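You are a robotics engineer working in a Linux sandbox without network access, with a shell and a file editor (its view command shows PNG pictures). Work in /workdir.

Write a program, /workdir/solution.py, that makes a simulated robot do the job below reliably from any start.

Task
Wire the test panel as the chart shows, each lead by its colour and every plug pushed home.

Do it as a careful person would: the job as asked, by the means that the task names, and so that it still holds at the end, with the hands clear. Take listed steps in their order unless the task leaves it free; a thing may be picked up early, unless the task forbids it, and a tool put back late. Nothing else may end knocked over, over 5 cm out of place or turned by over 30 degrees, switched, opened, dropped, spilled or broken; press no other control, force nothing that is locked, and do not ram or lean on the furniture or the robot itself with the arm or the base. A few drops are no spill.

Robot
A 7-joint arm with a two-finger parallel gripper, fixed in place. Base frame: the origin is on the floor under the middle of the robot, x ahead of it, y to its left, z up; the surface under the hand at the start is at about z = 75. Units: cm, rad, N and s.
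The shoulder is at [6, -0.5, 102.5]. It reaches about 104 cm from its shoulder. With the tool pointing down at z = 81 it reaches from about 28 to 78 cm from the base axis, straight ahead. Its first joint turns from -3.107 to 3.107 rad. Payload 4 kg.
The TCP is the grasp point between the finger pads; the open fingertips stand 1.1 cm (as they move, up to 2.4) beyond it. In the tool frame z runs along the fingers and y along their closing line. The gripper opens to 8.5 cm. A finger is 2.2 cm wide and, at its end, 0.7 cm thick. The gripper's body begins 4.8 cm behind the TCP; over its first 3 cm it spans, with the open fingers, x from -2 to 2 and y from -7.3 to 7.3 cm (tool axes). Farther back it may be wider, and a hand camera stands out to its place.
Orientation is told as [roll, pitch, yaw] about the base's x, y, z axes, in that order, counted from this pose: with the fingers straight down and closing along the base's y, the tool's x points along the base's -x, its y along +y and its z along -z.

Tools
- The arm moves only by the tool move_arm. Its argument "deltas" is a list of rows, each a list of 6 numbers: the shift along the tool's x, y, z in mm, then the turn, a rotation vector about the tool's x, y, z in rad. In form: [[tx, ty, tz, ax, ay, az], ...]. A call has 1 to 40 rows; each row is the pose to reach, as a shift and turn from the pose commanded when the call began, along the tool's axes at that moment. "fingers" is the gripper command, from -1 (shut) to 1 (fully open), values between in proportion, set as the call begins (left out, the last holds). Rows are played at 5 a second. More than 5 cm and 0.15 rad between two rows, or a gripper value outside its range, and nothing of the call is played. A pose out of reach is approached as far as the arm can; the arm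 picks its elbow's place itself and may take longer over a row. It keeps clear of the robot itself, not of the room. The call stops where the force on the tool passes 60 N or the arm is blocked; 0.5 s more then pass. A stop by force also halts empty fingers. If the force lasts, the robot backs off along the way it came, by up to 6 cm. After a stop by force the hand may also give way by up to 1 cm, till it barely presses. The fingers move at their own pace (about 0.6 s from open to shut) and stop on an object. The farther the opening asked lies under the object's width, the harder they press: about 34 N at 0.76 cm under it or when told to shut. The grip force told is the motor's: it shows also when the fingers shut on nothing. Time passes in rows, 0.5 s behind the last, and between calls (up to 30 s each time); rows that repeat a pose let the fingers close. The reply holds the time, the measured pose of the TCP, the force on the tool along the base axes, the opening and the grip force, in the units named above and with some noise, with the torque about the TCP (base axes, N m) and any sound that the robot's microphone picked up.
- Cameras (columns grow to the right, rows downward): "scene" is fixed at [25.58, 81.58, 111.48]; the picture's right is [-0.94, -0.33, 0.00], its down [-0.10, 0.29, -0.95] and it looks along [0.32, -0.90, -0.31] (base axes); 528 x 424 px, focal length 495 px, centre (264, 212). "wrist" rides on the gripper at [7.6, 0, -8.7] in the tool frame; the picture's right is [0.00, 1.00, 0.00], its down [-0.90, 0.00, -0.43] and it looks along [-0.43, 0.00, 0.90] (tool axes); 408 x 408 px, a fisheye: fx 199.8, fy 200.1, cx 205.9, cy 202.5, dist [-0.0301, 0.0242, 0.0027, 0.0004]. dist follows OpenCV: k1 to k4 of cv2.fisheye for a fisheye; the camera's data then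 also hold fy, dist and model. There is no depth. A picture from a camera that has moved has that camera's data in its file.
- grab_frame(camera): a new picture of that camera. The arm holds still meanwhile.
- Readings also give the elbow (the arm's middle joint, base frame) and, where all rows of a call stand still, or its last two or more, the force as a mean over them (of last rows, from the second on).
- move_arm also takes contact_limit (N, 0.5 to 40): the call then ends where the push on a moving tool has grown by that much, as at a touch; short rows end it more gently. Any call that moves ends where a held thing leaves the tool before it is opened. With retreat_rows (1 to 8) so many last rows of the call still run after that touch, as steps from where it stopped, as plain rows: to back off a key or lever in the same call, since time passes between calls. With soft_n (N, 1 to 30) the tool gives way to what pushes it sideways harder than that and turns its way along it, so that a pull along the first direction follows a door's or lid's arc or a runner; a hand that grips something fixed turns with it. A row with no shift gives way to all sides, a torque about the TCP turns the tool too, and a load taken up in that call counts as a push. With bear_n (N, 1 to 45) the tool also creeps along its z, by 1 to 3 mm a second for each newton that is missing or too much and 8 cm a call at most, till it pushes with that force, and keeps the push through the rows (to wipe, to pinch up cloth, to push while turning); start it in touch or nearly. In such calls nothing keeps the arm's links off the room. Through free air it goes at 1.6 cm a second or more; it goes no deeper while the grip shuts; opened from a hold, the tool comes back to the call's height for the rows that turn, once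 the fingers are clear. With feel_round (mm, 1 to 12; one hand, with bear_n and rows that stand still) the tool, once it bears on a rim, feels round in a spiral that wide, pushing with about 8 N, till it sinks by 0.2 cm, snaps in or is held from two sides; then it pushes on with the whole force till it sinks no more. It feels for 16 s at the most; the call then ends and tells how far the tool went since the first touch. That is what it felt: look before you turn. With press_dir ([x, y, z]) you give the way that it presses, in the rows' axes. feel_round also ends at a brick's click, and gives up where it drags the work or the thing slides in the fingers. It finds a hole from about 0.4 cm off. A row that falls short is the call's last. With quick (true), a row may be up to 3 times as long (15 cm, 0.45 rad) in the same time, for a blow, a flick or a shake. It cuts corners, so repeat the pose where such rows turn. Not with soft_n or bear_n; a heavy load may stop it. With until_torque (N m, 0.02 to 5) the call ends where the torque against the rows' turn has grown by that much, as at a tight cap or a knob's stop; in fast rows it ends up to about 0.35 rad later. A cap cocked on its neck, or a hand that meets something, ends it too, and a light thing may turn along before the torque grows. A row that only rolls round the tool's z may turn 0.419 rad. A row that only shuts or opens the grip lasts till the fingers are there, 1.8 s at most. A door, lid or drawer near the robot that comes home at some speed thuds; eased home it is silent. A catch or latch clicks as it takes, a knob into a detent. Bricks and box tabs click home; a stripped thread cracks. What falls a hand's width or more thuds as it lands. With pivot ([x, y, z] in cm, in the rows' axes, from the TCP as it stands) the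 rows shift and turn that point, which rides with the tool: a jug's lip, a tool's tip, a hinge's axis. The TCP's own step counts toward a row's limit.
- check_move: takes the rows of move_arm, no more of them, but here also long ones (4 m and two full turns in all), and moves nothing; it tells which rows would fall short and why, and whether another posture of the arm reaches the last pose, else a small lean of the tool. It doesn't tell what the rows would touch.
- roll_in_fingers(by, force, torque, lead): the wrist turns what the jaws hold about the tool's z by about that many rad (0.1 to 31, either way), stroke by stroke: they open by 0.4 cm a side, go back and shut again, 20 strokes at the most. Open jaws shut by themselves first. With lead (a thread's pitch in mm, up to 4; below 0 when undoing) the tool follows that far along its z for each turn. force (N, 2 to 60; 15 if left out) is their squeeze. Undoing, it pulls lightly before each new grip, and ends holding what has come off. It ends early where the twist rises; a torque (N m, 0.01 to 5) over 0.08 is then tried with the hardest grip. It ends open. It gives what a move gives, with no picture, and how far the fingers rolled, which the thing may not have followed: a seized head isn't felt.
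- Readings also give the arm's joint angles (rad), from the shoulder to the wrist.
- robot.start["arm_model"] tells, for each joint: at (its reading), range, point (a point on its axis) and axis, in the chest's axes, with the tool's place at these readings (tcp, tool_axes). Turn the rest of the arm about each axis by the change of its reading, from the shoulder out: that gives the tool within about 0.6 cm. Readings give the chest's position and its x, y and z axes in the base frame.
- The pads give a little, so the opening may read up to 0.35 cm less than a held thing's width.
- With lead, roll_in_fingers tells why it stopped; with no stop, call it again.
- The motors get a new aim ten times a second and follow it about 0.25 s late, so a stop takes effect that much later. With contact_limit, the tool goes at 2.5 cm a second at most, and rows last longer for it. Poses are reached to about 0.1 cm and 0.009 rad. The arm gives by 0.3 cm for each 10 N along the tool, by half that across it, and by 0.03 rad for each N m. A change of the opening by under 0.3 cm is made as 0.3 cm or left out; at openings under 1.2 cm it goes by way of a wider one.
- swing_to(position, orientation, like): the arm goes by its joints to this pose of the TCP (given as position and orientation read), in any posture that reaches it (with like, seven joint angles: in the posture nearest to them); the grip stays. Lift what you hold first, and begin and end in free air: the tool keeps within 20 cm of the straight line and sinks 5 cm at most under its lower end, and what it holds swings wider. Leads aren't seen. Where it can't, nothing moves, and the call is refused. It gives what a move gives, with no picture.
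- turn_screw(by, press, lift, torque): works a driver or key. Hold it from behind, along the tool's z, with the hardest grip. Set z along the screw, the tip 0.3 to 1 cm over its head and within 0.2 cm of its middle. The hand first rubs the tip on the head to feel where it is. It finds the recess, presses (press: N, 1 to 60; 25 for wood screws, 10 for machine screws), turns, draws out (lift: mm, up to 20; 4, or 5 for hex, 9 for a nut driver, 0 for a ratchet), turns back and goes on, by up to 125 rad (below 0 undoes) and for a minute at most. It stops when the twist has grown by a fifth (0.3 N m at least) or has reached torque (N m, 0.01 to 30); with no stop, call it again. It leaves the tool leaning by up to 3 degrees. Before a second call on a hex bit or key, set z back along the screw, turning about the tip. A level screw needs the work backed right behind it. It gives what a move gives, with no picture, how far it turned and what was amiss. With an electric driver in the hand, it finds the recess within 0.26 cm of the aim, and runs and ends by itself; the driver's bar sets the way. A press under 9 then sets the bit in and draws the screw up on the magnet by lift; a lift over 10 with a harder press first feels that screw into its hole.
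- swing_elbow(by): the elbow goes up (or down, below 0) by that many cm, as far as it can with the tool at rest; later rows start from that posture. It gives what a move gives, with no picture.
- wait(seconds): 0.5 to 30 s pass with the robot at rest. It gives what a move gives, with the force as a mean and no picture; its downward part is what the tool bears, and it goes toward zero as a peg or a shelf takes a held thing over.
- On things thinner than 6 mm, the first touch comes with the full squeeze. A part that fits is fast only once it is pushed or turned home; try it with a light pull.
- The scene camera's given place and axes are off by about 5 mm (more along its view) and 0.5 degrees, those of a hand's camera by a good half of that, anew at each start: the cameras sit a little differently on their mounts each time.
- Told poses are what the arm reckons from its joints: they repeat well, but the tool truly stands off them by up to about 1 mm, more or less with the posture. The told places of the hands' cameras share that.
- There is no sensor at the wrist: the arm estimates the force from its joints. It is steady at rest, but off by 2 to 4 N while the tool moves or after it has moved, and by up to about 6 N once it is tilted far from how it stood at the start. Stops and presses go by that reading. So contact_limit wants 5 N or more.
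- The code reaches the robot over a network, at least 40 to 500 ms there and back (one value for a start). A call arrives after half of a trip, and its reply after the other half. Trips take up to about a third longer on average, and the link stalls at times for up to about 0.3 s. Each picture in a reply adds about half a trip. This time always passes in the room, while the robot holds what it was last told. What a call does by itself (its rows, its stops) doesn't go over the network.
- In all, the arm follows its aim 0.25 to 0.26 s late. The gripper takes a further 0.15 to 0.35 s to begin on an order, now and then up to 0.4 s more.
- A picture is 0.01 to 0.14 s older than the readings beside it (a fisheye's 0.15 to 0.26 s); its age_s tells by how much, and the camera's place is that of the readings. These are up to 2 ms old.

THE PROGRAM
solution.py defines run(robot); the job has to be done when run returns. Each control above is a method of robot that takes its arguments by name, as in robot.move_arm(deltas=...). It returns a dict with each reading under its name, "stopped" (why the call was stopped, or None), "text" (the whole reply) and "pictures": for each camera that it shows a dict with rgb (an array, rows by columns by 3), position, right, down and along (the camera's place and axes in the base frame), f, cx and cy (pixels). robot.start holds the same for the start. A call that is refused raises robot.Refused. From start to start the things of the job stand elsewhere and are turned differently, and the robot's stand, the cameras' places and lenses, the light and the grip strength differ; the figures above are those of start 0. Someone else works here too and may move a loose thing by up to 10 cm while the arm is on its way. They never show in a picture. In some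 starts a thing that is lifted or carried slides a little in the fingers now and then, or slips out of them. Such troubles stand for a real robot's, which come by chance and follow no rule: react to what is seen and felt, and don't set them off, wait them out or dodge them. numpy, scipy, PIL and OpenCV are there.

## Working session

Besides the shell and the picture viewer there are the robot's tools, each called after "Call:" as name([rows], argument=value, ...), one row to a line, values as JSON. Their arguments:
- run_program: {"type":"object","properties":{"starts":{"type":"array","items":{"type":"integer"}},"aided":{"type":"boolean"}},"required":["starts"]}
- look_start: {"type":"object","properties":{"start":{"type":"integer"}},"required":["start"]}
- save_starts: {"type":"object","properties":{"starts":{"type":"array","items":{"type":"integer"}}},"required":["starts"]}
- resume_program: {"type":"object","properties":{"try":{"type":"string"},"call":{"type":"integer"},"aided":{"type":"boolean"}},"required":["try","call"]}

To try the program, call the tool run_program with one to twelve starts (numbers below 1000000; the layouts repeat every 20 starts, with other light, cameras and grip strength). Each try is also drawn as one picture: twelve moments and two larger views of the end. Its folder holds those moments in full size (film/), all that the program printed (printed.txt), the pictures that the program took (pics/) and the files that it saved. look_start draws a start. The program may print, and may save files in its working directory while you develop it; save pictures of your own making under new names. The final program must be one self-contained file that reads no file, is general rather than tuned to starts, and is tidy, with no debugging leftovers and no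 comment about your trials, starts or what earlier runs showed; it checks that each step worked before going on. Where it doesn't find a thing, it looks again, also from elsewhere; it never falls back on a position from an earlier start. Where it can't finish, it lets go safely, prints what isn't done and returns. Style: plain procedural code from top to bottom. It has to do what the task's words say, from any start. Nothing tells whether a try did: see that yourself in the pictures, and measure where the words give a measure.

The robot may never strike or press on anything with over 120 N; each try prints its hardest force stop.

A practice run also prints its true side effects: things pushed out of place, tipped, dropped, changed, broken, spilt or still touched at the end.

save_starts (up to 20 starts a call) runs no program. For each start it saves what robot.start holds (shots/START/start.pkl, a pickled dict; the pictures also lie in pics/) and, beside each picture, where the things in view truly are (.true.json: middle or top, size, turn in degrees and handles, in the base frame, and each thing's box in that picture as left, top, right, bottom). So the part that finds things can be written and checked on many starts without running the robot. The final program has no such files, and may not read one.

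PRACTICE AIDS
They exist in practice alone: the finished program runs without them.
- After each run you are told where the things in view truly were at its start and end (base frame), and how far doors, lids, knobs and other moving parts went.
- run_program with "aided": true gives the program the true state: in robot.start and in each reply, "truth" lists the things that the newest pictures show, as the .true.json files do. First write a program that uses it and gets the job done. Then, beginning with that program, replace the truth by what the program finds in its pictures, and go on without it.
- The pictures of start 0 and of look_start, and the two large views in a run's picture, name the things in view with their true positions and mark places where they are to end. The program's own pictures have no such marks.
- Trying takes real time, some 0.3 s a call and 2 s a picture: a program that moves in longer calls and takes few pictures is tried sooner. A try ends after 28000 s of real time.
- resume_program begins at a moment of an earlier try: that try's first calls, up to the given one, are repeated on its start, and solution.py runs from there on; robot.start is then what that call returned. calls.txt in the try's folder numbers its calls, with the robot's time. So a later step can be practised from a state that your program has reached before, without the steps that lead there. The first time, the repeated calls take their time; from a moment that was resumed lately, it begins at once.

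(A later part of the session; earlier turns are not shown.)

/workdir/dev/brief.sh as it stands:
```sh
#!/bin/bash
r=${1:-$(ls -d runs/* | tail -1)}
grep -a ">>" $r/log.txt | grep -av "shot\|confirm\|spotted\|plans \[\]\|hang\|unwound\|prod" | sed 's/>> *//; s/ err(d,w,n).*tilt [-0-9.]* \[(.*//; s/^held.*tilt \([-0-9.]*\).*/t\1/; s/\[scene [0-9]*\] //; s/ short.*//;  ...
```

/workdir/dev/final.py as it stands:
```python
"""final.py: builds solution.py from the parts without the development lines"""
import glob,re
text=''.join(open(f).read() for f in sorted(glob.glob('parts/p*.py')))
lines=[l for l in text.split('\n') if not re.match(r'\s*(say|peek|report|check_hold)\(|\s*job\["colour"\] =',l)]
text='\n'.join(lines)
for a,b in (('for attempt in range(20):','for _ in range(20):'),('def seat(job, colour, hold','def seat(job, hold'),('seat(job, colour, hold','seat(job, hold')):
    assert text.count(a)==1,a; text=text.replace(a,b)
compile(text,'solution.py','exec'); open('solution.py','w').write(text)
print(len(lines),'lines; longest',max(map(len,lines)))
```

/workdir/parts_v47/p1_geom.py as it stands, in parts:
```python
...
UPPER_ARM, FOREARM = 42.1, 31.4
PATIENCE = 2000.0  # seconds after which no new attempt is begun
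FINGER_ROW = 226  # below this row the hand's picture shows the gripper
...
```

```bash
cd /workdir && sed -n 1010,1252p solution.py
```

```text
# ---------------------------------------------------------------- plugging in

def plug_pose(job, hold, point, swing=180, pitch=88):
    """The tool's pose for a held plug at a point in panel axes. In degrees, the plug is turned by `swing`
    from pointing along u, and pitched down."""
    axes = turn(np.radians(swing) * UP) @ turn([0, np.radians(pitch), 0])
    return tool_for(hold, on_panel(job["panel"], point), job["panel"]["axes"] @ axes)


def trail(job, hold, socket, way):
    """Lifts the whole lead and draws it to the socket in one of the TRAILS; its far plug stays on the table."""
    (u, v, w), (ahead, left, midway, aside, swing) = SOCKETS[socket], way
    point, axes = job["tool"]
    start = in_panel(job["panel"], point)
    stops = [plug_pose(job, hold, [u - share * ahead, v + np.interp(share, [0, 0.58, 1], [aside, midway, left]), height], swing, pitch)
             for share, height, pitch in ((0.7, 22, 50), (1, 22, 20), (0.86, 15.5, 25), (0.58, 8.5, 40), (0.23, 5, 73), (0, w + 4.5, 85))]
    if start[0] > BLOCKS["board"][0] and abs(start[1]) < 20:
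        lift = [plug_pose(job, hold, [-8, start[1], 13], 180, 70), stops[0]]
    else:
        lift = [(point + 8 * UP, tool_axes(heading_of(axes))), plug_pose(job, hold, [-20, v + 12, 21], 90, 50)]
    travel(job, lift + [eased(job, stops[1])], rest=8, step=3)
    stops = stops[2:] + [plug_pose(job, hold, [u, v, w + 2.4])]
    return holding(job) and travel(job, [eased(job, pose) for pose in stops], step=1.5)


def carry(job, hold, socket):
    """Brings the second plug from the table to above its socket."""
    u, v, w = SOCKETS[socket]
    between = (v + in_panel(job["panel"], job["tool"][0])[1]) / 2
    ways = [([-11, between, 6], 170, 55), ([-7, v, 7], 180, 85), ([u, v, 5], 180, 88), ([u, v, w + 2.4], 180, 88)]
    return holding(job) and travel(job, [eased(job, plug_pose(job, hold, *way)) for way in ways], step=2.0)


def push_line(job):
    """The way to aim a push: the slanted arm yields to the back, so it leans to the front."""
    return job["panel"]["axes"] @ unit(np.array([-0.25, 0, -1]))


def held_at(job, hold):
    """The held plug's place in panel axes."""
    return in_panel(job["panel"], place_points(job["tool"], hold[0]))


def press(job, hold, force, pitch=90):
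    """Bears down on a plug in its socket, with the hand at that pitch, and eases off. Returns the plug's place."""
    axes = job["tool"][1]
    lean = turn_between(axes, plug_pose(job, hold, held_at(job, hold), 180, pitch)[1]) @ axes
    rows = [[0, 0, 0, *(share * lean).tolist()] for share in ramp(np.arange(22), -1, 5)]
    way = (push_line(job) @ axes).tolist()
    note(job, job["robot"].move_arm(deltas=rows, bear_n=job["idle"] + force, press_dir=way, pivot=hold[0].tolist()))
    note(job, job["robot"].move_arm(deltas=[[0] * 6] * 8, bear_n=max(job["idle"] + 3, 1), press_dir=way))
    return held_at(job, hold)


def zero_force(job):
    """Keeps what the force along the push reads in free air."""
    job["idle"] = float(np.clip(-push_line(job) @ job["reply"]["contact_force"], -5, 6))


def withdraw(job):
    """Draws the held plug out of its socket. Tells whether it came."""
    point, axes = job["tool"]
    travel(job, [(point - 2.0 * push_line(job), axes)], step=0.25, contact_limit=35)
    came = "pop" in job["heard"] or job["tool"][0][2] > point[2] + 1.5
    job["heard"] -= {"pop", "snap"}
    return came


def prod(job, colour, hold, socket, shift):
    """Sets the plug down that far beside the socket's middle and bears on it lightly.

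    Returns where its tip then is, counted from the socket.
    """
    place = np.array(SOCKETS[socket]) + [0, 0, PLUGS[colour]["tip"][0]]
    above = plug_pose(job, hold, place + [*shift, 0.45])
    point, axes = job["tool"]
    travel(job, [(point + max(0, above[0][2] + 0.3 - point[2]) * UP, axes), (above[0] + 0.3 * UP, above[1])], rest=1, step=0.5)
    travel(job, [above], rest=2)
    zero_force(job)
    point, axes = job["tool"][0] - 0.35 * UP, job["tool"][1]
    travel(job, [(point, axes), (point + 2.5 * push_line(job), axes)], step=0.15, contact_limit=12)
    return held_at(job, hold) - place


def feel_rim(job, colour, hold, socket):
    """The height at which the tip stands on the socket's rim. A high reading may be the cable, so it tries both sides."""
    height = prod(job, colour, hold, socket, [0, -0.9])[2]
    return height if height < 0.25 else min(height, prod(job, colour, hold, socket, [0, 0.9])[2])


def seat(job, hold, socket, rim):
    """Presses a plug whose tip is in the hole, harder and askew if it jams. Returns its height, counted from `rim`."""
    for force, pitch in ((22, 90), (25, 94), (25, 86), (28, 92)):
        height = press(job, hold, force, pitch)[2] - SOCKETS[socket][2] - rim
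        if "snap" in job["heard"] or height < 0.2:
            break
    return height


def push_home(job, colour, hold, socket):
    """Prods for the hole, always at the likeliest place, and pushes the plug in.

    Returns "home" if it clicked and sank by the length of its tip, "caught" if it stopped just short, as on
    its own cable, or "missed" if no hole is found, as when the plug has slid or tilted in the fingers.
    """
    shifts = np.mgrid[-0.7:0.71:0.04, -0.6:0.61:0.04].reshape(2, -1).T

    def catch(spots):
        return np.exp(-(((spots[..., None, :] - shifts) / 0.11) ** 4).sum(-1))

    chance, reach = np.exp(-0.5 * ((shifts / [0.2, 0.14]) ** 2).sum(1)), catch(shifts)
    job["heard"].discard("snap")
    for _ in range(2):
        rim = feel_rim(job, colour, hold, socket)
        for _ in range(9):
            if rim < -0.45 or not holding(job):
                return "missed"
            shift = shifts[(reach @ chance).argmax()]
            tip = prod(job, colour, hold, socket, shift)
            chance *= (1 - 0.9 * catch(tip[:2])) * (1 - 0.3 * catch(shift))
            if tip[2] < rim - 0.27:
                height = seat(job, hold, socket, rim)
                if "snap" in job["heard"] and -0.45 < height < 0.04:
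                    return "home"
                if not withdraw(job) or height < 0.2:
                    return "caught"
                break
    return "missed"


def regrip(job, colour, socket):
    """Grips the plug that sits in the socket. Returns its pose in tool axes, or None."""
    _, wide, thick, _ = PLUGS[colour]["grip"]
    hold = hold_for(np.radians(50), thick + 0.1, 0.5)
    point, axes = plug_pose(job, hold, SOCKETS[socket], 180, 90)
    if not travel(job, hop_to(job, (point - 12 * axes[:, 2] + 2 * UP, axes), 18), fingers=opening(2.8)):
        return None
    travel(job, [(point - 4 * axes[:, 2], axes)], rest=2, step=2)
    zero_force(job)
    travel(job, [(point, axes)], rest=2, step=0.5, contact_limit=10)
    shut_gently(job, 2 * wide)
    if arrived(job, (point, axes), 0.4):
        if square_grip(job, colour):
            return hold
        if job["width"] < 0.7:
            job["seated"].discard(socket)
    let_go(job)
    return None


def pull_out(job, colour, socket):
    """Unplugs a lead to lay it anew. Returns the plug's pose in tool axes, or None."""
    hold = regrip(job, colour, socket)
    if not hold:
        return None
    point, axes = job["tool"]
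    if not withdraw(job):
        let_go(job)
        return None
    travel(job, [(point + 3.5 * UP, axes)], step=0.5)
    job["seated"].discard(socket)
    return hold


def check_plugs(job):
    """Looks at the panel. Plugs that aren't seen, or all if one was heard to come loose, are felt and pressed."""
    unwind(job)
    doubtful = job["seated"] - plugs_in_place(job) or job["seated"] & set(SOCKETS if "pop" in job["heard"] else ())
    job["heard"].discard("pop")
    for colour, link in job["leads"].items():
        for socket in doubtful.intersection(link):
            hold = regrip(job, colour, socket)
            if hold:
                press(job, hold, 24)
                let_go(job)
            else:
                job["seated"].discard(socket)


def wire_lead(job, colour):
    """Plugs in both ends of a lead. Where the second end is not to be had, it unplugs the first and lays it anew."""
    link, job["misses"], job["laid"] = job["leads"][colour], 0, None
    ways, relay = cycle(TRAILS[link[0]]), cycle((False, False, True))
    for _ in range(20):
        if "pop" in job["heard"]:
            check_plugs(job)
        inside = [socket for socket in link if socket in job["seated"]]
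        if len(inside) == 2 or job["reply"]["time"] > PATIENCE:
            return
        unwind(job)
        anchor = inside[0] if inside and job["misses"] < 3 else None
        socket = link[1] if anchor == link[0] else link[0]
        tries = 1 if anchor else 2
        if inside and not anchor:
            hold, job["misses"] = pull_out(job, colour, inside[0]), 0
            tries = 0 if hold and next(relay) else tries
        else:
            hold = fetch(job, colour, socket, anchor, job["misses"])
        job["misses"] += 1
        if not hold:
            continue
        outcome = None
        for _ in range(tries):
            if holding(job) and (carry(job, hold, socket) if anchor else trail(job, hold, socket, next(ways))):
                outcome = push_home(job, colour, hold, socket)
            if outcome in ("home", "missed"):
                break
        if outcome == "home":
            job["seated"].add(socket)
            job["misses"] = 0
            let_go(job)
        else:
            lay_down(job, colour, hold, anchor)


def wire_panel(job):
    """Wires the leads in turn and checks them; what is missing gets two more rounds."""
    for _ in range(3):
        try:
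            for colour in job["leads"]:
                wire_lead(job, colour)
            check_plugs(job)
            if len(job["seated"]) == len(SOCKETS):
                return
        except job["robot"].Refused:
            let_go(job)


def run(robot):
    job = {"robot": robot, "shoulder": shoulder_place(robot.start), "mount": np.zeros(6), "heard": set(),
           "seated": set(), "tried": np.zeros(3), "width": 3.0, "rng": np.random.default_rng(0)}
    note(job, robot.start)
    view = find_panel(job)
    if not view:
        print("Nothing is wired: the panel was not found.")
        return
    job["leads"] = read_chart(job, view)
    wire_panel(job)
    missing = [socket for socket in SOCKETS if socket not in job["seated"]]
    print("Not done, no plug in: " + ", ".join(missing) if missing else "All four leads are plugged in.")
```

View /workdir/runs/057_start221/film.png

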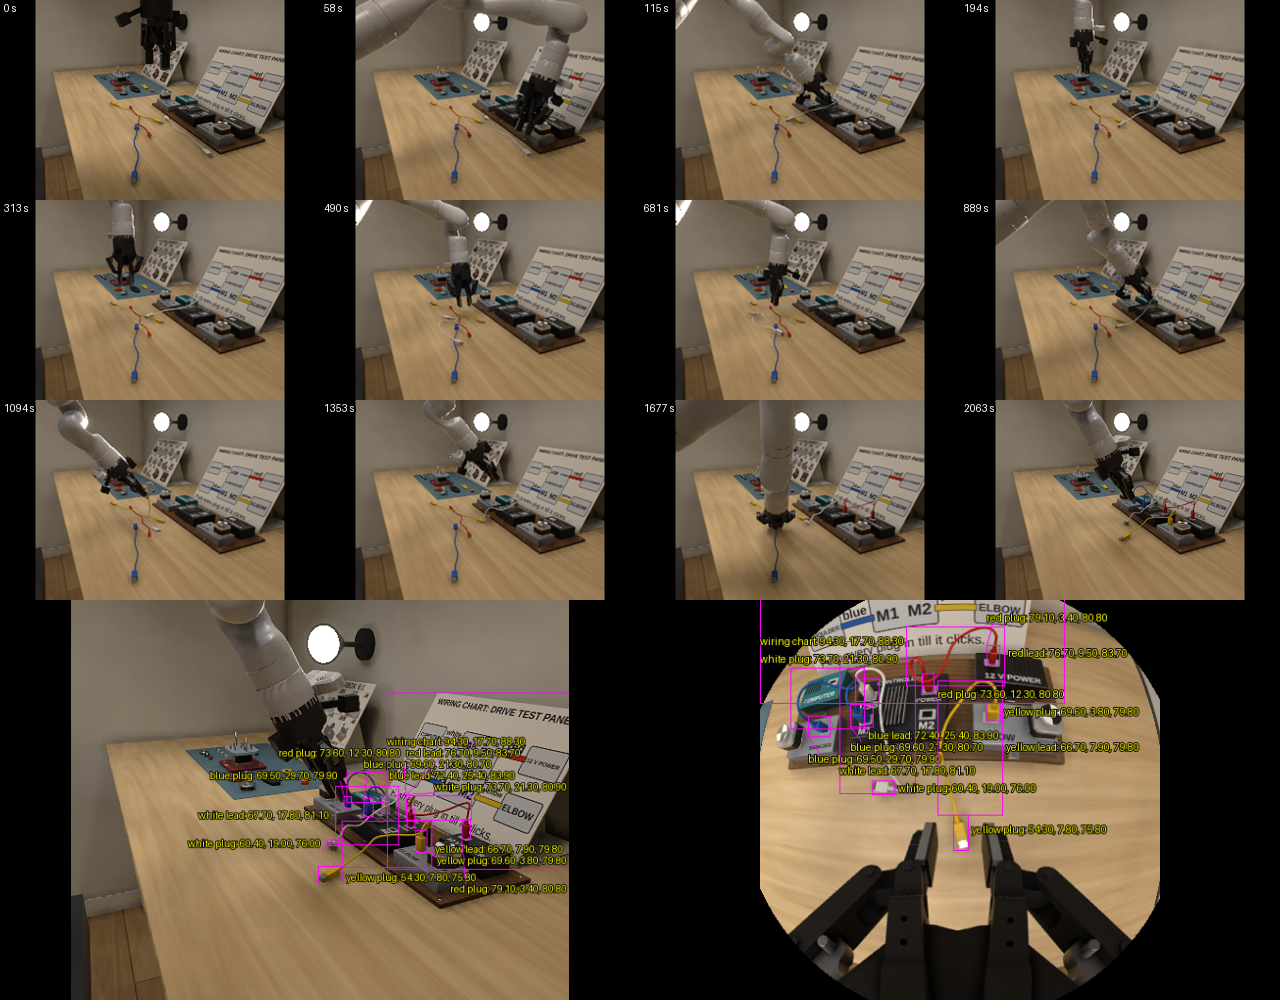

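```bash
cd /workdir && dev/brief.sh runs/057_start221 | head -150 | cut -c1-200
```

```text
panel [71.6 16.81 79.47] 0.7937682 0.9253804 34 0.11 [1. 1.05 1.13]|chart 157.29|
 white 0 []|faces [-10.4 -22.7 -4.1] rpy [ 1. 3. -92.]|plans [3.5, 3.5, 3.8]|plan 3.52|gripped 1.63|held 1.63|trail (30, 7.5, 5.2, 1.2, 172)|held 1.6|rim 0.45|push USB 0 -0.85 [-0.11 0.02 -0.39] {'sna
 white 1 ['USB']|faces [-14.1 -0.5 -3.1] rpy [ 86. 29. 177.]|faces [-22.8 4.7 -5.6] rpy [143. 79. -64.]|
 white 2 ['USB']|faces [-14.3 -0.2 -2.8] rpy [ 88. 22. 172.]|faces [-22.9 4.5 -5.6] rpy [112. 73. -82.]|
 white 3 ['USB']|faces [-14.1 -0.4 -3.1] rpy [ 84. 30. 177.]|
 white 4 ['USB']|regrip USB 1.6 [0.02 0.02 0.01]|pulled [ 0.52 -0.02 1.91] {'snap', 'pop'} 1.6|trail (24, 9, 8, 2, 165)|held 1.6|rim -0.03|push USB 0 0.01 [ 0.02 -0.03 -0.01] {'snap'} [7.1 2.49 1.4 ]|
 white 5 ['USB']|faces [-15.1 9.2 -3.1] rpy [ 70. 25. 153.]|
 white 6 ['USB']|regrip USB 1.6 [ 0.01 -0.03 0.04]|pulled [0.52 0.01 1.97] {'snap', 'pop'} 1.6|trail (27, 4, 4, 2.5, 180)|held 1.6|rim 0.04|rim 0.04|held 1.6|outcome missed|lay down [-24. 11.19 -1.44]
 white 7 []|faces [-23.6 13.3 -3.5] rpy [ 47. 1. 139.]|faces [-26.8 -7.8 -3.8] rpy [-13. 3. -72.]|plans [2.0, 2.3, 2.4]|plan 2.0|gripped 0.91|
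 white 8 []|faces [-23.7 13.3 -3.6] rpy [ 38. 1. 145.]|plans [6.5, 6.6, 6.8]|faces [-38. -58.1 -4.4] rpy [ 61. -8. -165.]|faces [-26.7 -7.9 -3.7] rpy [ 88. 1. -74.]|plan 4.96|gripped 1.68|held 1.63|la
 white 9 []|faces [-23.9 12.3 -3.6] rpy [ 41. 1. 136.]|plans [7.0, 7.2, 7.3]|faces [-26.4 -10. -3.7] rpy [ 90. 3. -70.]|plan 5.98|gripped 1.63|held 1.6|lay down [-28. 19.91 -0.69] 1.6|peek laid down|
 white 10 []|faces [-27.5 20.4 -3.6] rpy [ 39. 1. 147.]|plans [6.8, 6.9, 7.0]|faces [-24.4 -2.5 -3.3] rpy [ 94. 12. -64.]|plan 0.43|gripped 0.88|held 0.88|lay down [-26.4 -12.35 -0.85] 0.88|peek laid 
 white 11 []|faces [-28.8 -13.1 -3.2] rpy [117. 18. -59.]|plans [7.6, 7.8, 7.8]|faces [-30.8 10.5 -3.6] rpy [ 37. 2. 158.]|plans [4.6, 4.9, 5.0]|plan 4.58|gripped 1.68|held 1.68|trail (25, -2, -3, -2,
 white 12 []|faces [-27.4 19.1 -3.6] rpy [ 38. 1. 140.]|plans [5.2, 5.5, 5.8]|plan 5.24|gripped 1.68|held 1.68|trail (30, -3.5, -3, -2, 183)|held 1.63|rim 0.02|rim 0.01|held 1.6|outcome missed|lay dow
 white 13 []|faces [-20.2 -12.5 -3.6] rpy [ 31. 6. -34.]|plans [3.7, 3.9, 4.2]|faces [-19.3 8.2 -3.4] rpy [-35. 15. 153.]|plans [2.6, 2.9, 3.0]|faces [-36.2 -25.7 -5.9] rpy [ 8. 60. 165.]|plan 2.61|gr
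 white 14 []|faces [-26.7 -12.3 -3.5] rpy [ 47. 1. -51.]|
 white 15 []|faces [-26.7 -12.3 -3.6] rpy [ 46. 1. -51.]|faces [-25.9 6. -3.7] rpy [-13. 10. 158.]|plans [1.3, 1.4, 1.4]|plan 1.28|gripped 1.6|held 1.6|trail (24, 9, 8, 2, 165)|held 1.6|rim 0.05|push 
 white 16 ['USB']|faces [-8.6 5.3 -3.9] rpy [ 1. 32. -75.]|plans [4.6, 4.6, 4.7]|
 white 17 ['USB']|regrip USB 1.6 [-0.06 -0.05 0. ]|pulled [0.59 0. 1.98] {'snap', 'pop'} 1.6|lay down [-24. -19.19 -1.44] 1.6|peek laid down|
 white 18 []|faces [-24. -20.1 -3.8] rpy [ 1. 16. -52.]|plans [0.4, 0.7, 0.8]|plan 0.44|gripped 1.6|held 1.6|trail (27, 4, 4, 2.5, 180)|held 1.6|rim 0.03|push USB 0 -0.05 [ 0.12 0.01 -0.02] {'snap'} [
 white 19 ['USB']|faces [-11.3 2.6 -3.3] rpy [ -25. -37. -119.]|
 red 0 []|faces [-21.5 -4.8 -4. ] rpy [ 3. -0. -102.]|plans [0.4, 0.7, 0.8]|
 red 1 []|faces [-18.1 24.2 -4. ] rpy [-3. 1. 87.]|plans [2.0, 2.3, 2.4]|plan 2.0|gripped 1.12|held 1.12|trail (30, 8.0, 5.0, 0.3, 174)|held 1.09|rim 0.06|push POWER 0 -0.27 [-0.17 -0.01 -0.21] {'snap
 red 2 ['POWER']|faces [-13.3 1.9 -3.4] rpy [ 86. 25. 176.]|plans [0.5, 0.7, 0.8]|plan 0.49|gripped 1.12|held 1.12|held 1.12|rim -0.02|push 12 V POWER 0 -0.07 [ 0.15 -0.04 -0.09] {'snap'} [7.7 1.49 1.
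 blue 0 []|faces [-23.5 3.4 -4. ] rpy [-1. 1. 72.]|plans [1.0, 1.3, 1.6]|plan 0.96|gripped 1.47|held 1.47|trail (26, 6.5, 4.3, 1.2, 172)|held 1.52|rim 0.13|push M1 0 -0.12 [-0.09 0.01 0.01] {'snap'} [
 blue 1 ['M1']|faces [-16.7 5.9 -3.6] rpy [ -11. 13. -173.]|plans [0.7, 1.0, 1.1]|plan 0.72|gripped 1.47|held 1.47|held 1.47|rim 0.08|push SHOULDER 0 -0.14 [-0.04 0.01 -0.06] {'snap'} [7.01 3.49 3.1 ]
 yellow 0 []|faces [-10.7 6. -4. ] rpy [ 3. 2. -58.]|plans [0.4, 0.7, 0.8]|plan 0.4|gripped 1.47|held 1.52|trail (20, 15, 10, 2, 165)|held 1.52|rim 0.04|push ELBOW 0 0.01 [-0.48 0.05 0.05] set() [-0.3
 yellow 1 []|faces [-27.8 -7.5 -3.8] rpy [ 91. 1. -59.]|plan 1.72|gripped 1.2|held 1.2|lay down [-26.33 -4.31 -0.85] 1.2|peek laid down|
 yellow 2 []|faces [-27.3 -5.3 -3.3] rpy [ 1. 21. -103.]|plans [0.3, 0.5, 0.6]|plan 0.27|gripped 1.52|held 1.52|trail (21, 3, 4, 2, 175)|held 1.52|rim 0.14|push ELBOW 0 -0.15 [-0.02 -0.02 -0.01] {'sna
```

```bash
cd /workdir && dev/brief.sh runs/057_start221 | head -24 | cut -c1-900; sed -n 1,60p runs/057_start221/log.txt | cut -c1-200
```

```text
panel [71.6 16.81 79.47] 0.7937682 0.9253804 34 0.11 [1. 1.05 1.13]|chart 157.29|
 white 0 []|faces [-10.4 -22.7 -4.1] rpy [ 1. 3. -92.]|plans [3.5, 3.5, 3.8]|plan 3.52|gripped 1.63|held 1.63|trail (30, 7.5, 5.2, 1.2, 172)|held 1.6|rim 0.45|push USB 0 -0.85 [-0.11 0.02 -0.39] {'snap'} [3.1 1.59 3.4 ]|held 1.6|pulled [0.19 0.04 1.73] {'snap', 'pop'} 1.6|outcome caught|trail (30, -3.5, -3, -2, 183)|held 1.6|rim -0.35|push USB 0 -0.10 [-0.27 0. -0.45] {'snap'} [2.6 0.8 4.5]|held 1.6|outcome home|peek
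 white 1 ['USB']|faces [-14.1 -0.5 -3.1] rpy [ 86. 29. 177.]|faces [-22.8 4.7 -5.6] rpy [143. 79. -64.]|
 white 2 ['USB']|faces [-14.3 -0.2 -2.8] rpy [ 88. 22. 172.]|faces [-22.9 4.5 -5.6] rpy [112. 73. -82.]|
 white 3 ['USB']|faces [-14.1 -0.4 -3.1] rpy [ 84. 30. 177.]|
 white 4 ['USB']|regrip USB 1.6 [0.02 0.02 0.01]|pulled [ 0.52 -0.02 1.91] {'snap', 'pop'} 1.6|trail (24, 9, 8, 2, 165)|held 1.6|rim -0.03|push USB 0 0.01 [ 0.02 -0.03 -0.01] {'snap'} [7.1 2.49 1.4 ]|held 1.6|outcome home|peek USB in|
 white 5 ['USB']|faces [-15.1 9.2 -3.1] rpy [ 70. 25. 153.]|
 white 6 ['USB']|regrip USB 1.6 [ 0.01 -0.03 0.04]|pulled [0.52 0.01 1.97] {'snap', 'pop'} 1.6|trail (27, 4, 4, 2.5, 180)|held 1.6|rim 0.04|rim 0.04|held 1.6|outcome missed|lay down [-24. 11.19 -1.44] 1.6|peek laid down|
 white 7 []|faces [-23.6 13.3 -3.5] rpy [ 47. 1. 139.]|faces [-26.8 -7.8 -3.8] rpy [-13. 3. -72.]|plans [2.0, 2.3, 2.4]|plan 2.0|gripped 0.91|
 white 8 []|faces [-23.7 13.3 -3.6] rpy [ 38. 1. 145.]|plans [6.5, 6.6, 6.8]|faces [-38. -58.1 -4.4] rpy [ 61. -8. -165.]|faces [-26.7 -7.9 -3.7] rpy [ 88. 1. -74.]|plan 4.96|gripped 1.68|held 1.63|lay down [-24. 11.93 -0.74] 1.63|peek laid down|
 white 9 []|faces [-23.9 12.3 -3.6] rpy [ 41. 1. 136.]|plans [7.0, 7.2, 7.3]|faces [-26.4 -10. -3.7] rpy [ 90. 3. -70.]|plan 5.98|gripped 1.63|held 1.6|lay down [-28. 19.91 -0.69] 1.6|peek laid down|
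 white 10 []|faces [-27.5 20.4 -3.6] rpy [ 39. 1. 147.]|plans [6.8, 6.9, 7.0]|faces [-24.4 -2.5 -3.3] rpy [ 94. 12. -64.]|plan 0.43|gripped 0.88|held 0.88|lay down [-26.4 -12.35 -0.85] 0.88|peek laid down|
 white 11 []|faces [-28.8 -13.1 -3.2] rpy [117. 18. -59.]|plans [7.6, 7.8, 7.8]|faces [-30.8 10.5 -3.6] rpy [ 37. 2. 158.]|plans [4.6, 4.9, 5.0]|plan 4.58|gripped 1.68|held 1.68|trail (25, -2, -3, -2, 188)|held 1.68|rim 0.04|rim -0.01|push USB 0 -0.16 [-0.55 -0.04 -0.17] set() [2.01 3.1 4.2 ]|held 1.6|pulled [ 0.44 -0.08 1.88] set() 1.6|outcome caught|trail (30, 7.5, 5.2, 1.2, 172)|held 1.6|rim -0.62|held 1.6|outcome
 white 12 []|faces [-27.4 19.1 -3.6] rpy [ 38. 1. 140.]|plans [5.2, 5.5, 5.8]|plan 5.24|gripped 1.68|held 1.68|trail (30, -3.5, -3, -2, 183)|held 1.63|rim 0.02|rim 0.01|held 1.6|outcome missed|lay down [-20. -11.59 -0.93] 1.6|peek laid down|
 white 13 []|faces [-20.2 -12.5 -3.6] rpy [ 31. 6. -34.]|plans [3.7, 3.9, 4.2]|faces [-19.3 8.2 -3.4] rpy [-35. 15. 153.]|plans [2.6, 2.9, 3.0]|faces [-36.2 -25.7 -5.9] rpy [ 8. 60. 165.]|plan 2.61|gripped 0.0|plan 3.29|gripped 1.63|held 1.63|lay down [-28. -12.07 -0.78] 1.63|peek laid down|
 white 14 []|faces [-26.7 -12.3 -3.5] rpy [ 47. 1. -51.]|
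 white 15 []|faces [-26.7 -12.3 -3.6] rpy [ 46. 1. -51.]|faces [-25.9 6. -3.7] rpy [-13. 10. 158.]|plans [1.3, 1.4, 1.4]|plan 1.28|gripped 1.6|held 1.6|trail (24, 9, 8, 2, 165)|held 1.6|rim 0.05|push USB 0 -0.04 [ 0.1 -0.04 0.01] {'snap'} [5. 1.39 5.3 ]|held 1.6|outcome home|peek USB in|
 white 16 ['USB']|faces [-8.6 5.3 -3.9] rpy [ 1. 32. -75.]|plans [4.6, 4.6, 4.7]|
 white 17 ['USB']|regrip USB 1.6 [-0.06 -0.05 0. ]|pulled [0.59 0. 1.98] {'snap', 'pop'} 1.6|lay down [-24. -19.19 -1.44] 1.6|peek laid down|
 white 18 []|faces [-24. -20.1 -3.8] rpy [ 1. 16. -52.]|plans [0.4, 0.7, 0.8]|plan 0.44|gripped 1.6|held 1.6|trail (27, 4, 4, 2.5, 180)|held 1.6|rim 0.03|push USB 0 -0.05 [ 0.12 0.01 -0.02] {'snap'} [3. 1.7 3. ]|held 1.6|outcome home|peek USB in|
 white 19 ['USB']|faces [-11.3 2.6 -3.3] rpy [ -25. -37. -119.]|
 red 0 []|faces [-21.5 -4.8 -4. ] rpy [ 3. -0. -102.]|plans [0.4, 0.7, 0.8]|
 red 1 []|faces [-18.1 24.2 -4. ] rpy [-3. 1. 87.]|plans [2.0, 2.3, 2.4]|plan 2.0|gripped 1.12|held 1.12|trail (30, 8.0, 5.0, 0.3, 174)|held 1.09|rim 0.06|push POWER 0 -0.27 [-0.17 -0.01 -0.21] {'snap'} [1.5 1.8 4.4]|held 1.09|outcome home|peek POWER in|
 red 2 ['POWER']|faces [-13.3 1.9 -3.4] rpy [ 86. 25. 176.]|plans [0.5, 0.7, 0.8]|plan 0.49|gripped 1.12|held 1.12|held 1.12|rim -0.02|push 12 V POWER 0 -0.07 [ 0.15 -0.04 -0.09] {'snap'} [7.7 1.49 1.5 ]|held 1.09|outcome home|peek 12 V POWER in|
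   t0.0  [0. 0. 0.] F [0.0, 0.0, 0.0] w 8.51 q [ 2.15 -0.87  1.35  1.66  0.85  1.68  2.35] el 130.19  
   t10.0 [-25.01  -0.04  23.95] [ 0.   -0.    3.14] F [-0.2, 2.4, 1.2] w 8.51 q [ 0.59  0.24  0.34  1.63 -0.08  1.29 -0.24] el 143.31  
>>   unwound [ 0.6  0.2  0.3  1.6 -0.1  1.3 -0.2]
   t14.9 [-8.5   0.04 21.48] [ 0.   -0.26 -0.41] F [0.7, 0.6, 0.1] w 8.51 q [ 0.19  0.5  -0.22  1.37  0.32  1.11  2.23] el 139.51  
   t16.6 [-5.96  0.   21.  ] [ 0.  -0.3 -0. ] F [-0.8, 0.3, -0.2] w 8.51 q [ 0.04  0.52 -0.35  1.38  0.32  1.    2.67] el 139.1  
>> [shot 0]
   t22.3 [-0.05  0.12  9.  ] [ 0.  -0.6  0. ] F [0.5, 1.9, 1.7] w 8.51 q [ 0.32  0.71 -0.02  1.57  0.62  0.35  2.28] el 134.42  
>> [shot 1]
   t26.0 [ 0.02 -8.06 11.02] [ 0.    0.   -1.57] F [-1.4, 1.9, 1.7] w 8.51 q [ 0.15  0.99  0.07  0.71 -0.06  1.44  1.46] el 125.5  
>> [shot 2]
   t29.5 [-7.96  0.03 10.04] [ 0.    0.   -3.14] F [-0.4, 2.4, 1.6] w 8.51 q [ 0.45  0.83  0.37  1.12 -0.29  1.24 -0.1 ] el 130.71  
>> [shot 3]
   t31.4 [-3.05  0.02  6.92] [-0.    0.55  3.14] F [2.1, 1.2, 1.9] w 8.51 q [ 0.7   0.75  0.58  1.66 -0.64  0.34  0.2 ] el 133.0  
>> [shot 4]
   t34.9 [ 0.06  7.94 11.01] [-0.    0.01  1.57] F [-0.7, 2.3, 0.4] w 8.51 q [ 0.47  1.22  0.92  0.3  -0.85  1.74 -1.81] el 116.61  
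>> [shot 5]
>> panel [71.6  16.81 79.47] 0.7937682 0.9253804 34 0.11 [1.   1.05 1.13]
>> chart 157.29
>> ===== white 0 []
   t41.9 [-25.03  17.99  16.09] [-0.    0.   -3.14] F [-1.5, 3.0, 1.8] w 3.04 q [ 1.1   0.67  0.73  1.34 -0.45  1.3  -0.36] el 135.28  
>> [shot 6]
   t45.9 [-24.97 -17.98  16.02] [ 0.   -0.   -3.14] F [2.0, 3.0, 1.4] w 3.04 q [ 0.58  0.4   0.84  1.79 -0.34  1.1   0.39] el 140.99  
>> [shot 7]
>>   spotted white 0.85 [-9.    8.   -3.97]
>>   spotted white 0.84 [-10.5  -24.    -3.97]
>>   spotted white 0.25 [-21.88   5.58  -3.97]
   t51.6 [-19.49 -14.03   2.38] [-0.   -0.13  1.57] F [-0.8, 3.0, 1.5] w 3.04 q [ 0.57  0.84  0.98  1.8  -0.94  1.07 -0.75] el 130.31  
>> [shot 8]
   t55.5 [-11.92 -22.74   4.97] [-0.01 -0.4   3.14] F [-0.2, 0.4, -0.5] w 3.04 q [ 0.14  1.1   0.66  0.89 -0.46  1.68  0.36] el 121.39  
>> [shot 9]
>>   faces [-10.4 -22.7  -4.1] rpy [  1.   3. -92.] err(d,w,n) [ 0.    0.02 -0.06] yaw 0.6 tilt -3.3 [(3.1, 1, 0.9), (4.2, 38, 0.95), (4.3, -78, 0.96), (4.5, -35, 0.91)]
>>   plans [3.5, 3.5, 3.8]
>>   plan 3.52 open 4.1 slant 50 up 1.0 stretch 49.34
   t63.2 [-11.04 -21.14   0.98] [0.01 0.87 1.94] F [0.2, 0.5, 1.1] w 4.16 q [ 1.03  1.35  1.26  1.7  -0.55  0.64 -1.13] el 111.22  
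>> [shot 10]
>>   confirm 0.98 0.11 [ 0.07 -0.01  0.1 ]
   t64.3 [-11.06 -21.18  -1.02] [-0.01  0.87  1.92] F [0.5, 2.9, 1.7] w 4.16 q [ 1.02  1.38  1.23  1.71 -0.58  0.6  -1.15] el 109.91  
   t66.1 [-10.98 -21.13  -1.92] [0.   0.87 1.93] F [0.2, 0.1, 2.0] w 4.16 q [ 1.01  1.39  1.22  1.7  -0.58  0.6  -1.15] el 109.5  
   t67.5 [-10.98 -21.12  -1.92] [0.01 0.87 1.94] F [-0.4, 1.5, 1.9] w 3.76 q [ 1.02  1.4   1.22  1.7  -0.58  0.61 -1.16] el 109.2  
   t69.0 [-10.98 -21.12  -1.92] [0.01 0.87 1.94] F [-0.4, 1.6, 1.9] w 3.36 q [ 1.02  1.4   1.22  1.7  -0.58  0.61 -1.16] el 109.2  
   t70.0 [-10.98 -21.12  -1.92] [0.01 0.87 1.94] F [-0.4, 1.5, 1.9] w 2.96 q [ 1.02  1.4   1.22  1.7  -0.58  0.61 -1.16] el 109.2  
   t71.4 [-10.98 -21.12  -1.92] [0.01 0.87 1.94] F [-0.4, 1.6, 1.9] w 2.53 q [ 1.02  1.4   1.22  1.7  -0.58  0.61 -1.16] el 109.2  
   t72.4 [-10.98 -21.11  -1.92] [0.01 0.87 1.94] F [-0.2, 1.6, 2.0] w 2.16 q [ 1.02  1.4   1.22  1.7  -0.58  0.61 -1.16] el 109.2  
   t73.8 [-10.98 -21.11  -1.91] [0.01 0.87 1.94] F [-0.6, 1.3, 2.3] w 1.84 q [ 1.02  1.4   1.22  1.7  -0.58  0.61 -1.16] el 109.2  
   t75.6 [-10.99 -21.1   -1.9 ] [0.01 0.87 1.94] F [-0.4, 1.1, 2.2] w 1.63 q [ 1.02  1.4   1.22  1.7  -0.58  0.61 -1.16] el 109.23  
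>>   gripped 1.63 short [-0.04  0.03  0.08]
   t76.9 [-11.04 -21.19   3.  ] [0.   0.87 1.93] F [0.3, 1.0, 1.7] w 1.63 q [ 1.03  1.31  1.28  1.71 -0.53  0.65 -1.12] el 112.91  
>> held 1.63
   t82.7 [-19.74  14.26  23.94] [ 0.   0.  -1.7] F [0.3, 0.9, 0.4] w 1.63 q [ 0.75  0.61  0.31  1.06 -0.17  1.49  0.96] el 136.9  
   t87.5 [-25.82  11.7   24.97] [ 0.01  0.46 -0.14] F [0.0, -0.1, 1.6] w 1.63 q [ 0.42  0.74 -0.1   0.89 -0.22  1.89  2.47] el 133.7  
>>   trail (30, 7.5, 5.2, 1.2, 172)
>> peek hang
   t93.2 [0.08 4.57 5.66] [-0.01 -0.67  0.01] F [-2.1, 1.4, -0.3] w 1.6 q [0.63 0.8  0.33 1.62 0.35 0.16 2.36] el 131.79  
>> held 1.6
   t95.0 [0.03 3.54 4.69] [-0.01 -0.66  0.  ] F [-1.5, 1.8, 2.0] w 1.6 q [0.61 0.81 0.32 1.63 0.35 0.14 2.35] el 131.51  
   t96.2 [-0.04  3.63  4.51] [ 0.   -0.66  0.  ] F [-0.6, 0.7, 1.4] w 1.6 q [0.61 0.81 0.32 1.64 0.35 0.12 2.35] el 131.38  
   t98.7 [0.12 3.64 4.45] [ 0.01 -0.67 -0.  ] F [-1.8, 0.7, 2.5] w 1.6 q [0.6  0.81 0.32 1.64 0.36 0.11 2.34] el 131.39  stopped in row 10: the force on the tool changed by as much as was asked; the c
   t100.5 [-0.    5.36  4.66] [ 0.   -0.66  0.  ] F [-0.6, 2.4, -0.4] w 1.6 q [0.63 0.82 0.31 1.6  0.36 0.17 2.33] el 131.19  
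   t101.6 [0.11 5.43 4.5 ] [-0.   -0.66  0.  ] F [0.2, 1.7, 1.7] w 1.6 q [0.64 0.82 0.33 1.6  0.36 0.15 2.32] el 131.03  
   t104.3 [0.15 5.4  4.44] [ 0.   -0.67  0.  ] F [-1.7, 1.7, 0.8] w 1.6 q [0.65 0.83 0.34 1.61 0.37 0.14 2.31] el 130.9  stopped in row 11: the force on the tool changed by as much as was asked; the c
```

```bash
cd /workdir && cp -r parts parts_v48 && grep -n "PATIENCE = \|for _ in range(20)\|in range(20)" parts/*.py && sed -i 's/^PATIENCE = 2000.0/PATIENCE = 3600.0/' parts/p1_geom.py && sed -i 's/    for \(\w*\) in range(20):/    for \1 in range(30):/' parts/p6_job.py && python3 dev/final.py && grep -n "PATIENCE\|range(30)" solution.py && python3 -m py_compile solution.py && wc -l solution.py
```

```text
parts/p1_geom.py:24:PATIENCE = 2000.0  # seconds after which no new attempt is begun
parts/p6_job.py:437:    for attempt in range(20):Traceback (most recent call last):
  File "/workdir/dev/final.py", line 7, in <module>
    assert text.count(a)==1,a; text=text.replace(a,b)
           ^^^^^^^^^^^^^^^^
AssertionError: for attempt in range(20):
```

```bash
cd /workdir && cat dev/final.py && sed -i 's/range(20)/range(30)/g' dev/final.py && python3 dev/final.py && grep -n "PATIENCE\|range(30)" solution.py && python3 -m py_compile solution.py && wc -l solution.py
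```

```text
"""final.py: builds solution.py from the parts without the development lines"""
import glob,re
text=''.join(open(f).read() for f in sorted(glob.glob('parts/p*.py')))
lines=[l for l in text.split('\n') if not re.match(r'\s*(say|peek|report|check_hold)\(|\s*job\["colour"\] =',l)]
text='\n'.join(lines)
for a,b in (('for attempt in range(20):','for _ in range(20):'),('def seat(job, colour, hold','def seat(job, hold'),('seat(job, colour, hold','seat(job, hold')):
    assert text.count(a)==1,a; text=text.replace(a,b)
compile(text,'solution.py','exec'); open('solution.py','w').write(text)
print(len(lines),'lines; longest',max(map(len,lines)))
1252 lines; longest 138
24:PATIENCE = 3600.0  # seconds after which no new attempt is begun
1195:    for _ in range(30):
1199:        if len(inside) == 2 or job["reply"]["time"] > PATIENCE:
1251 solution.py
```

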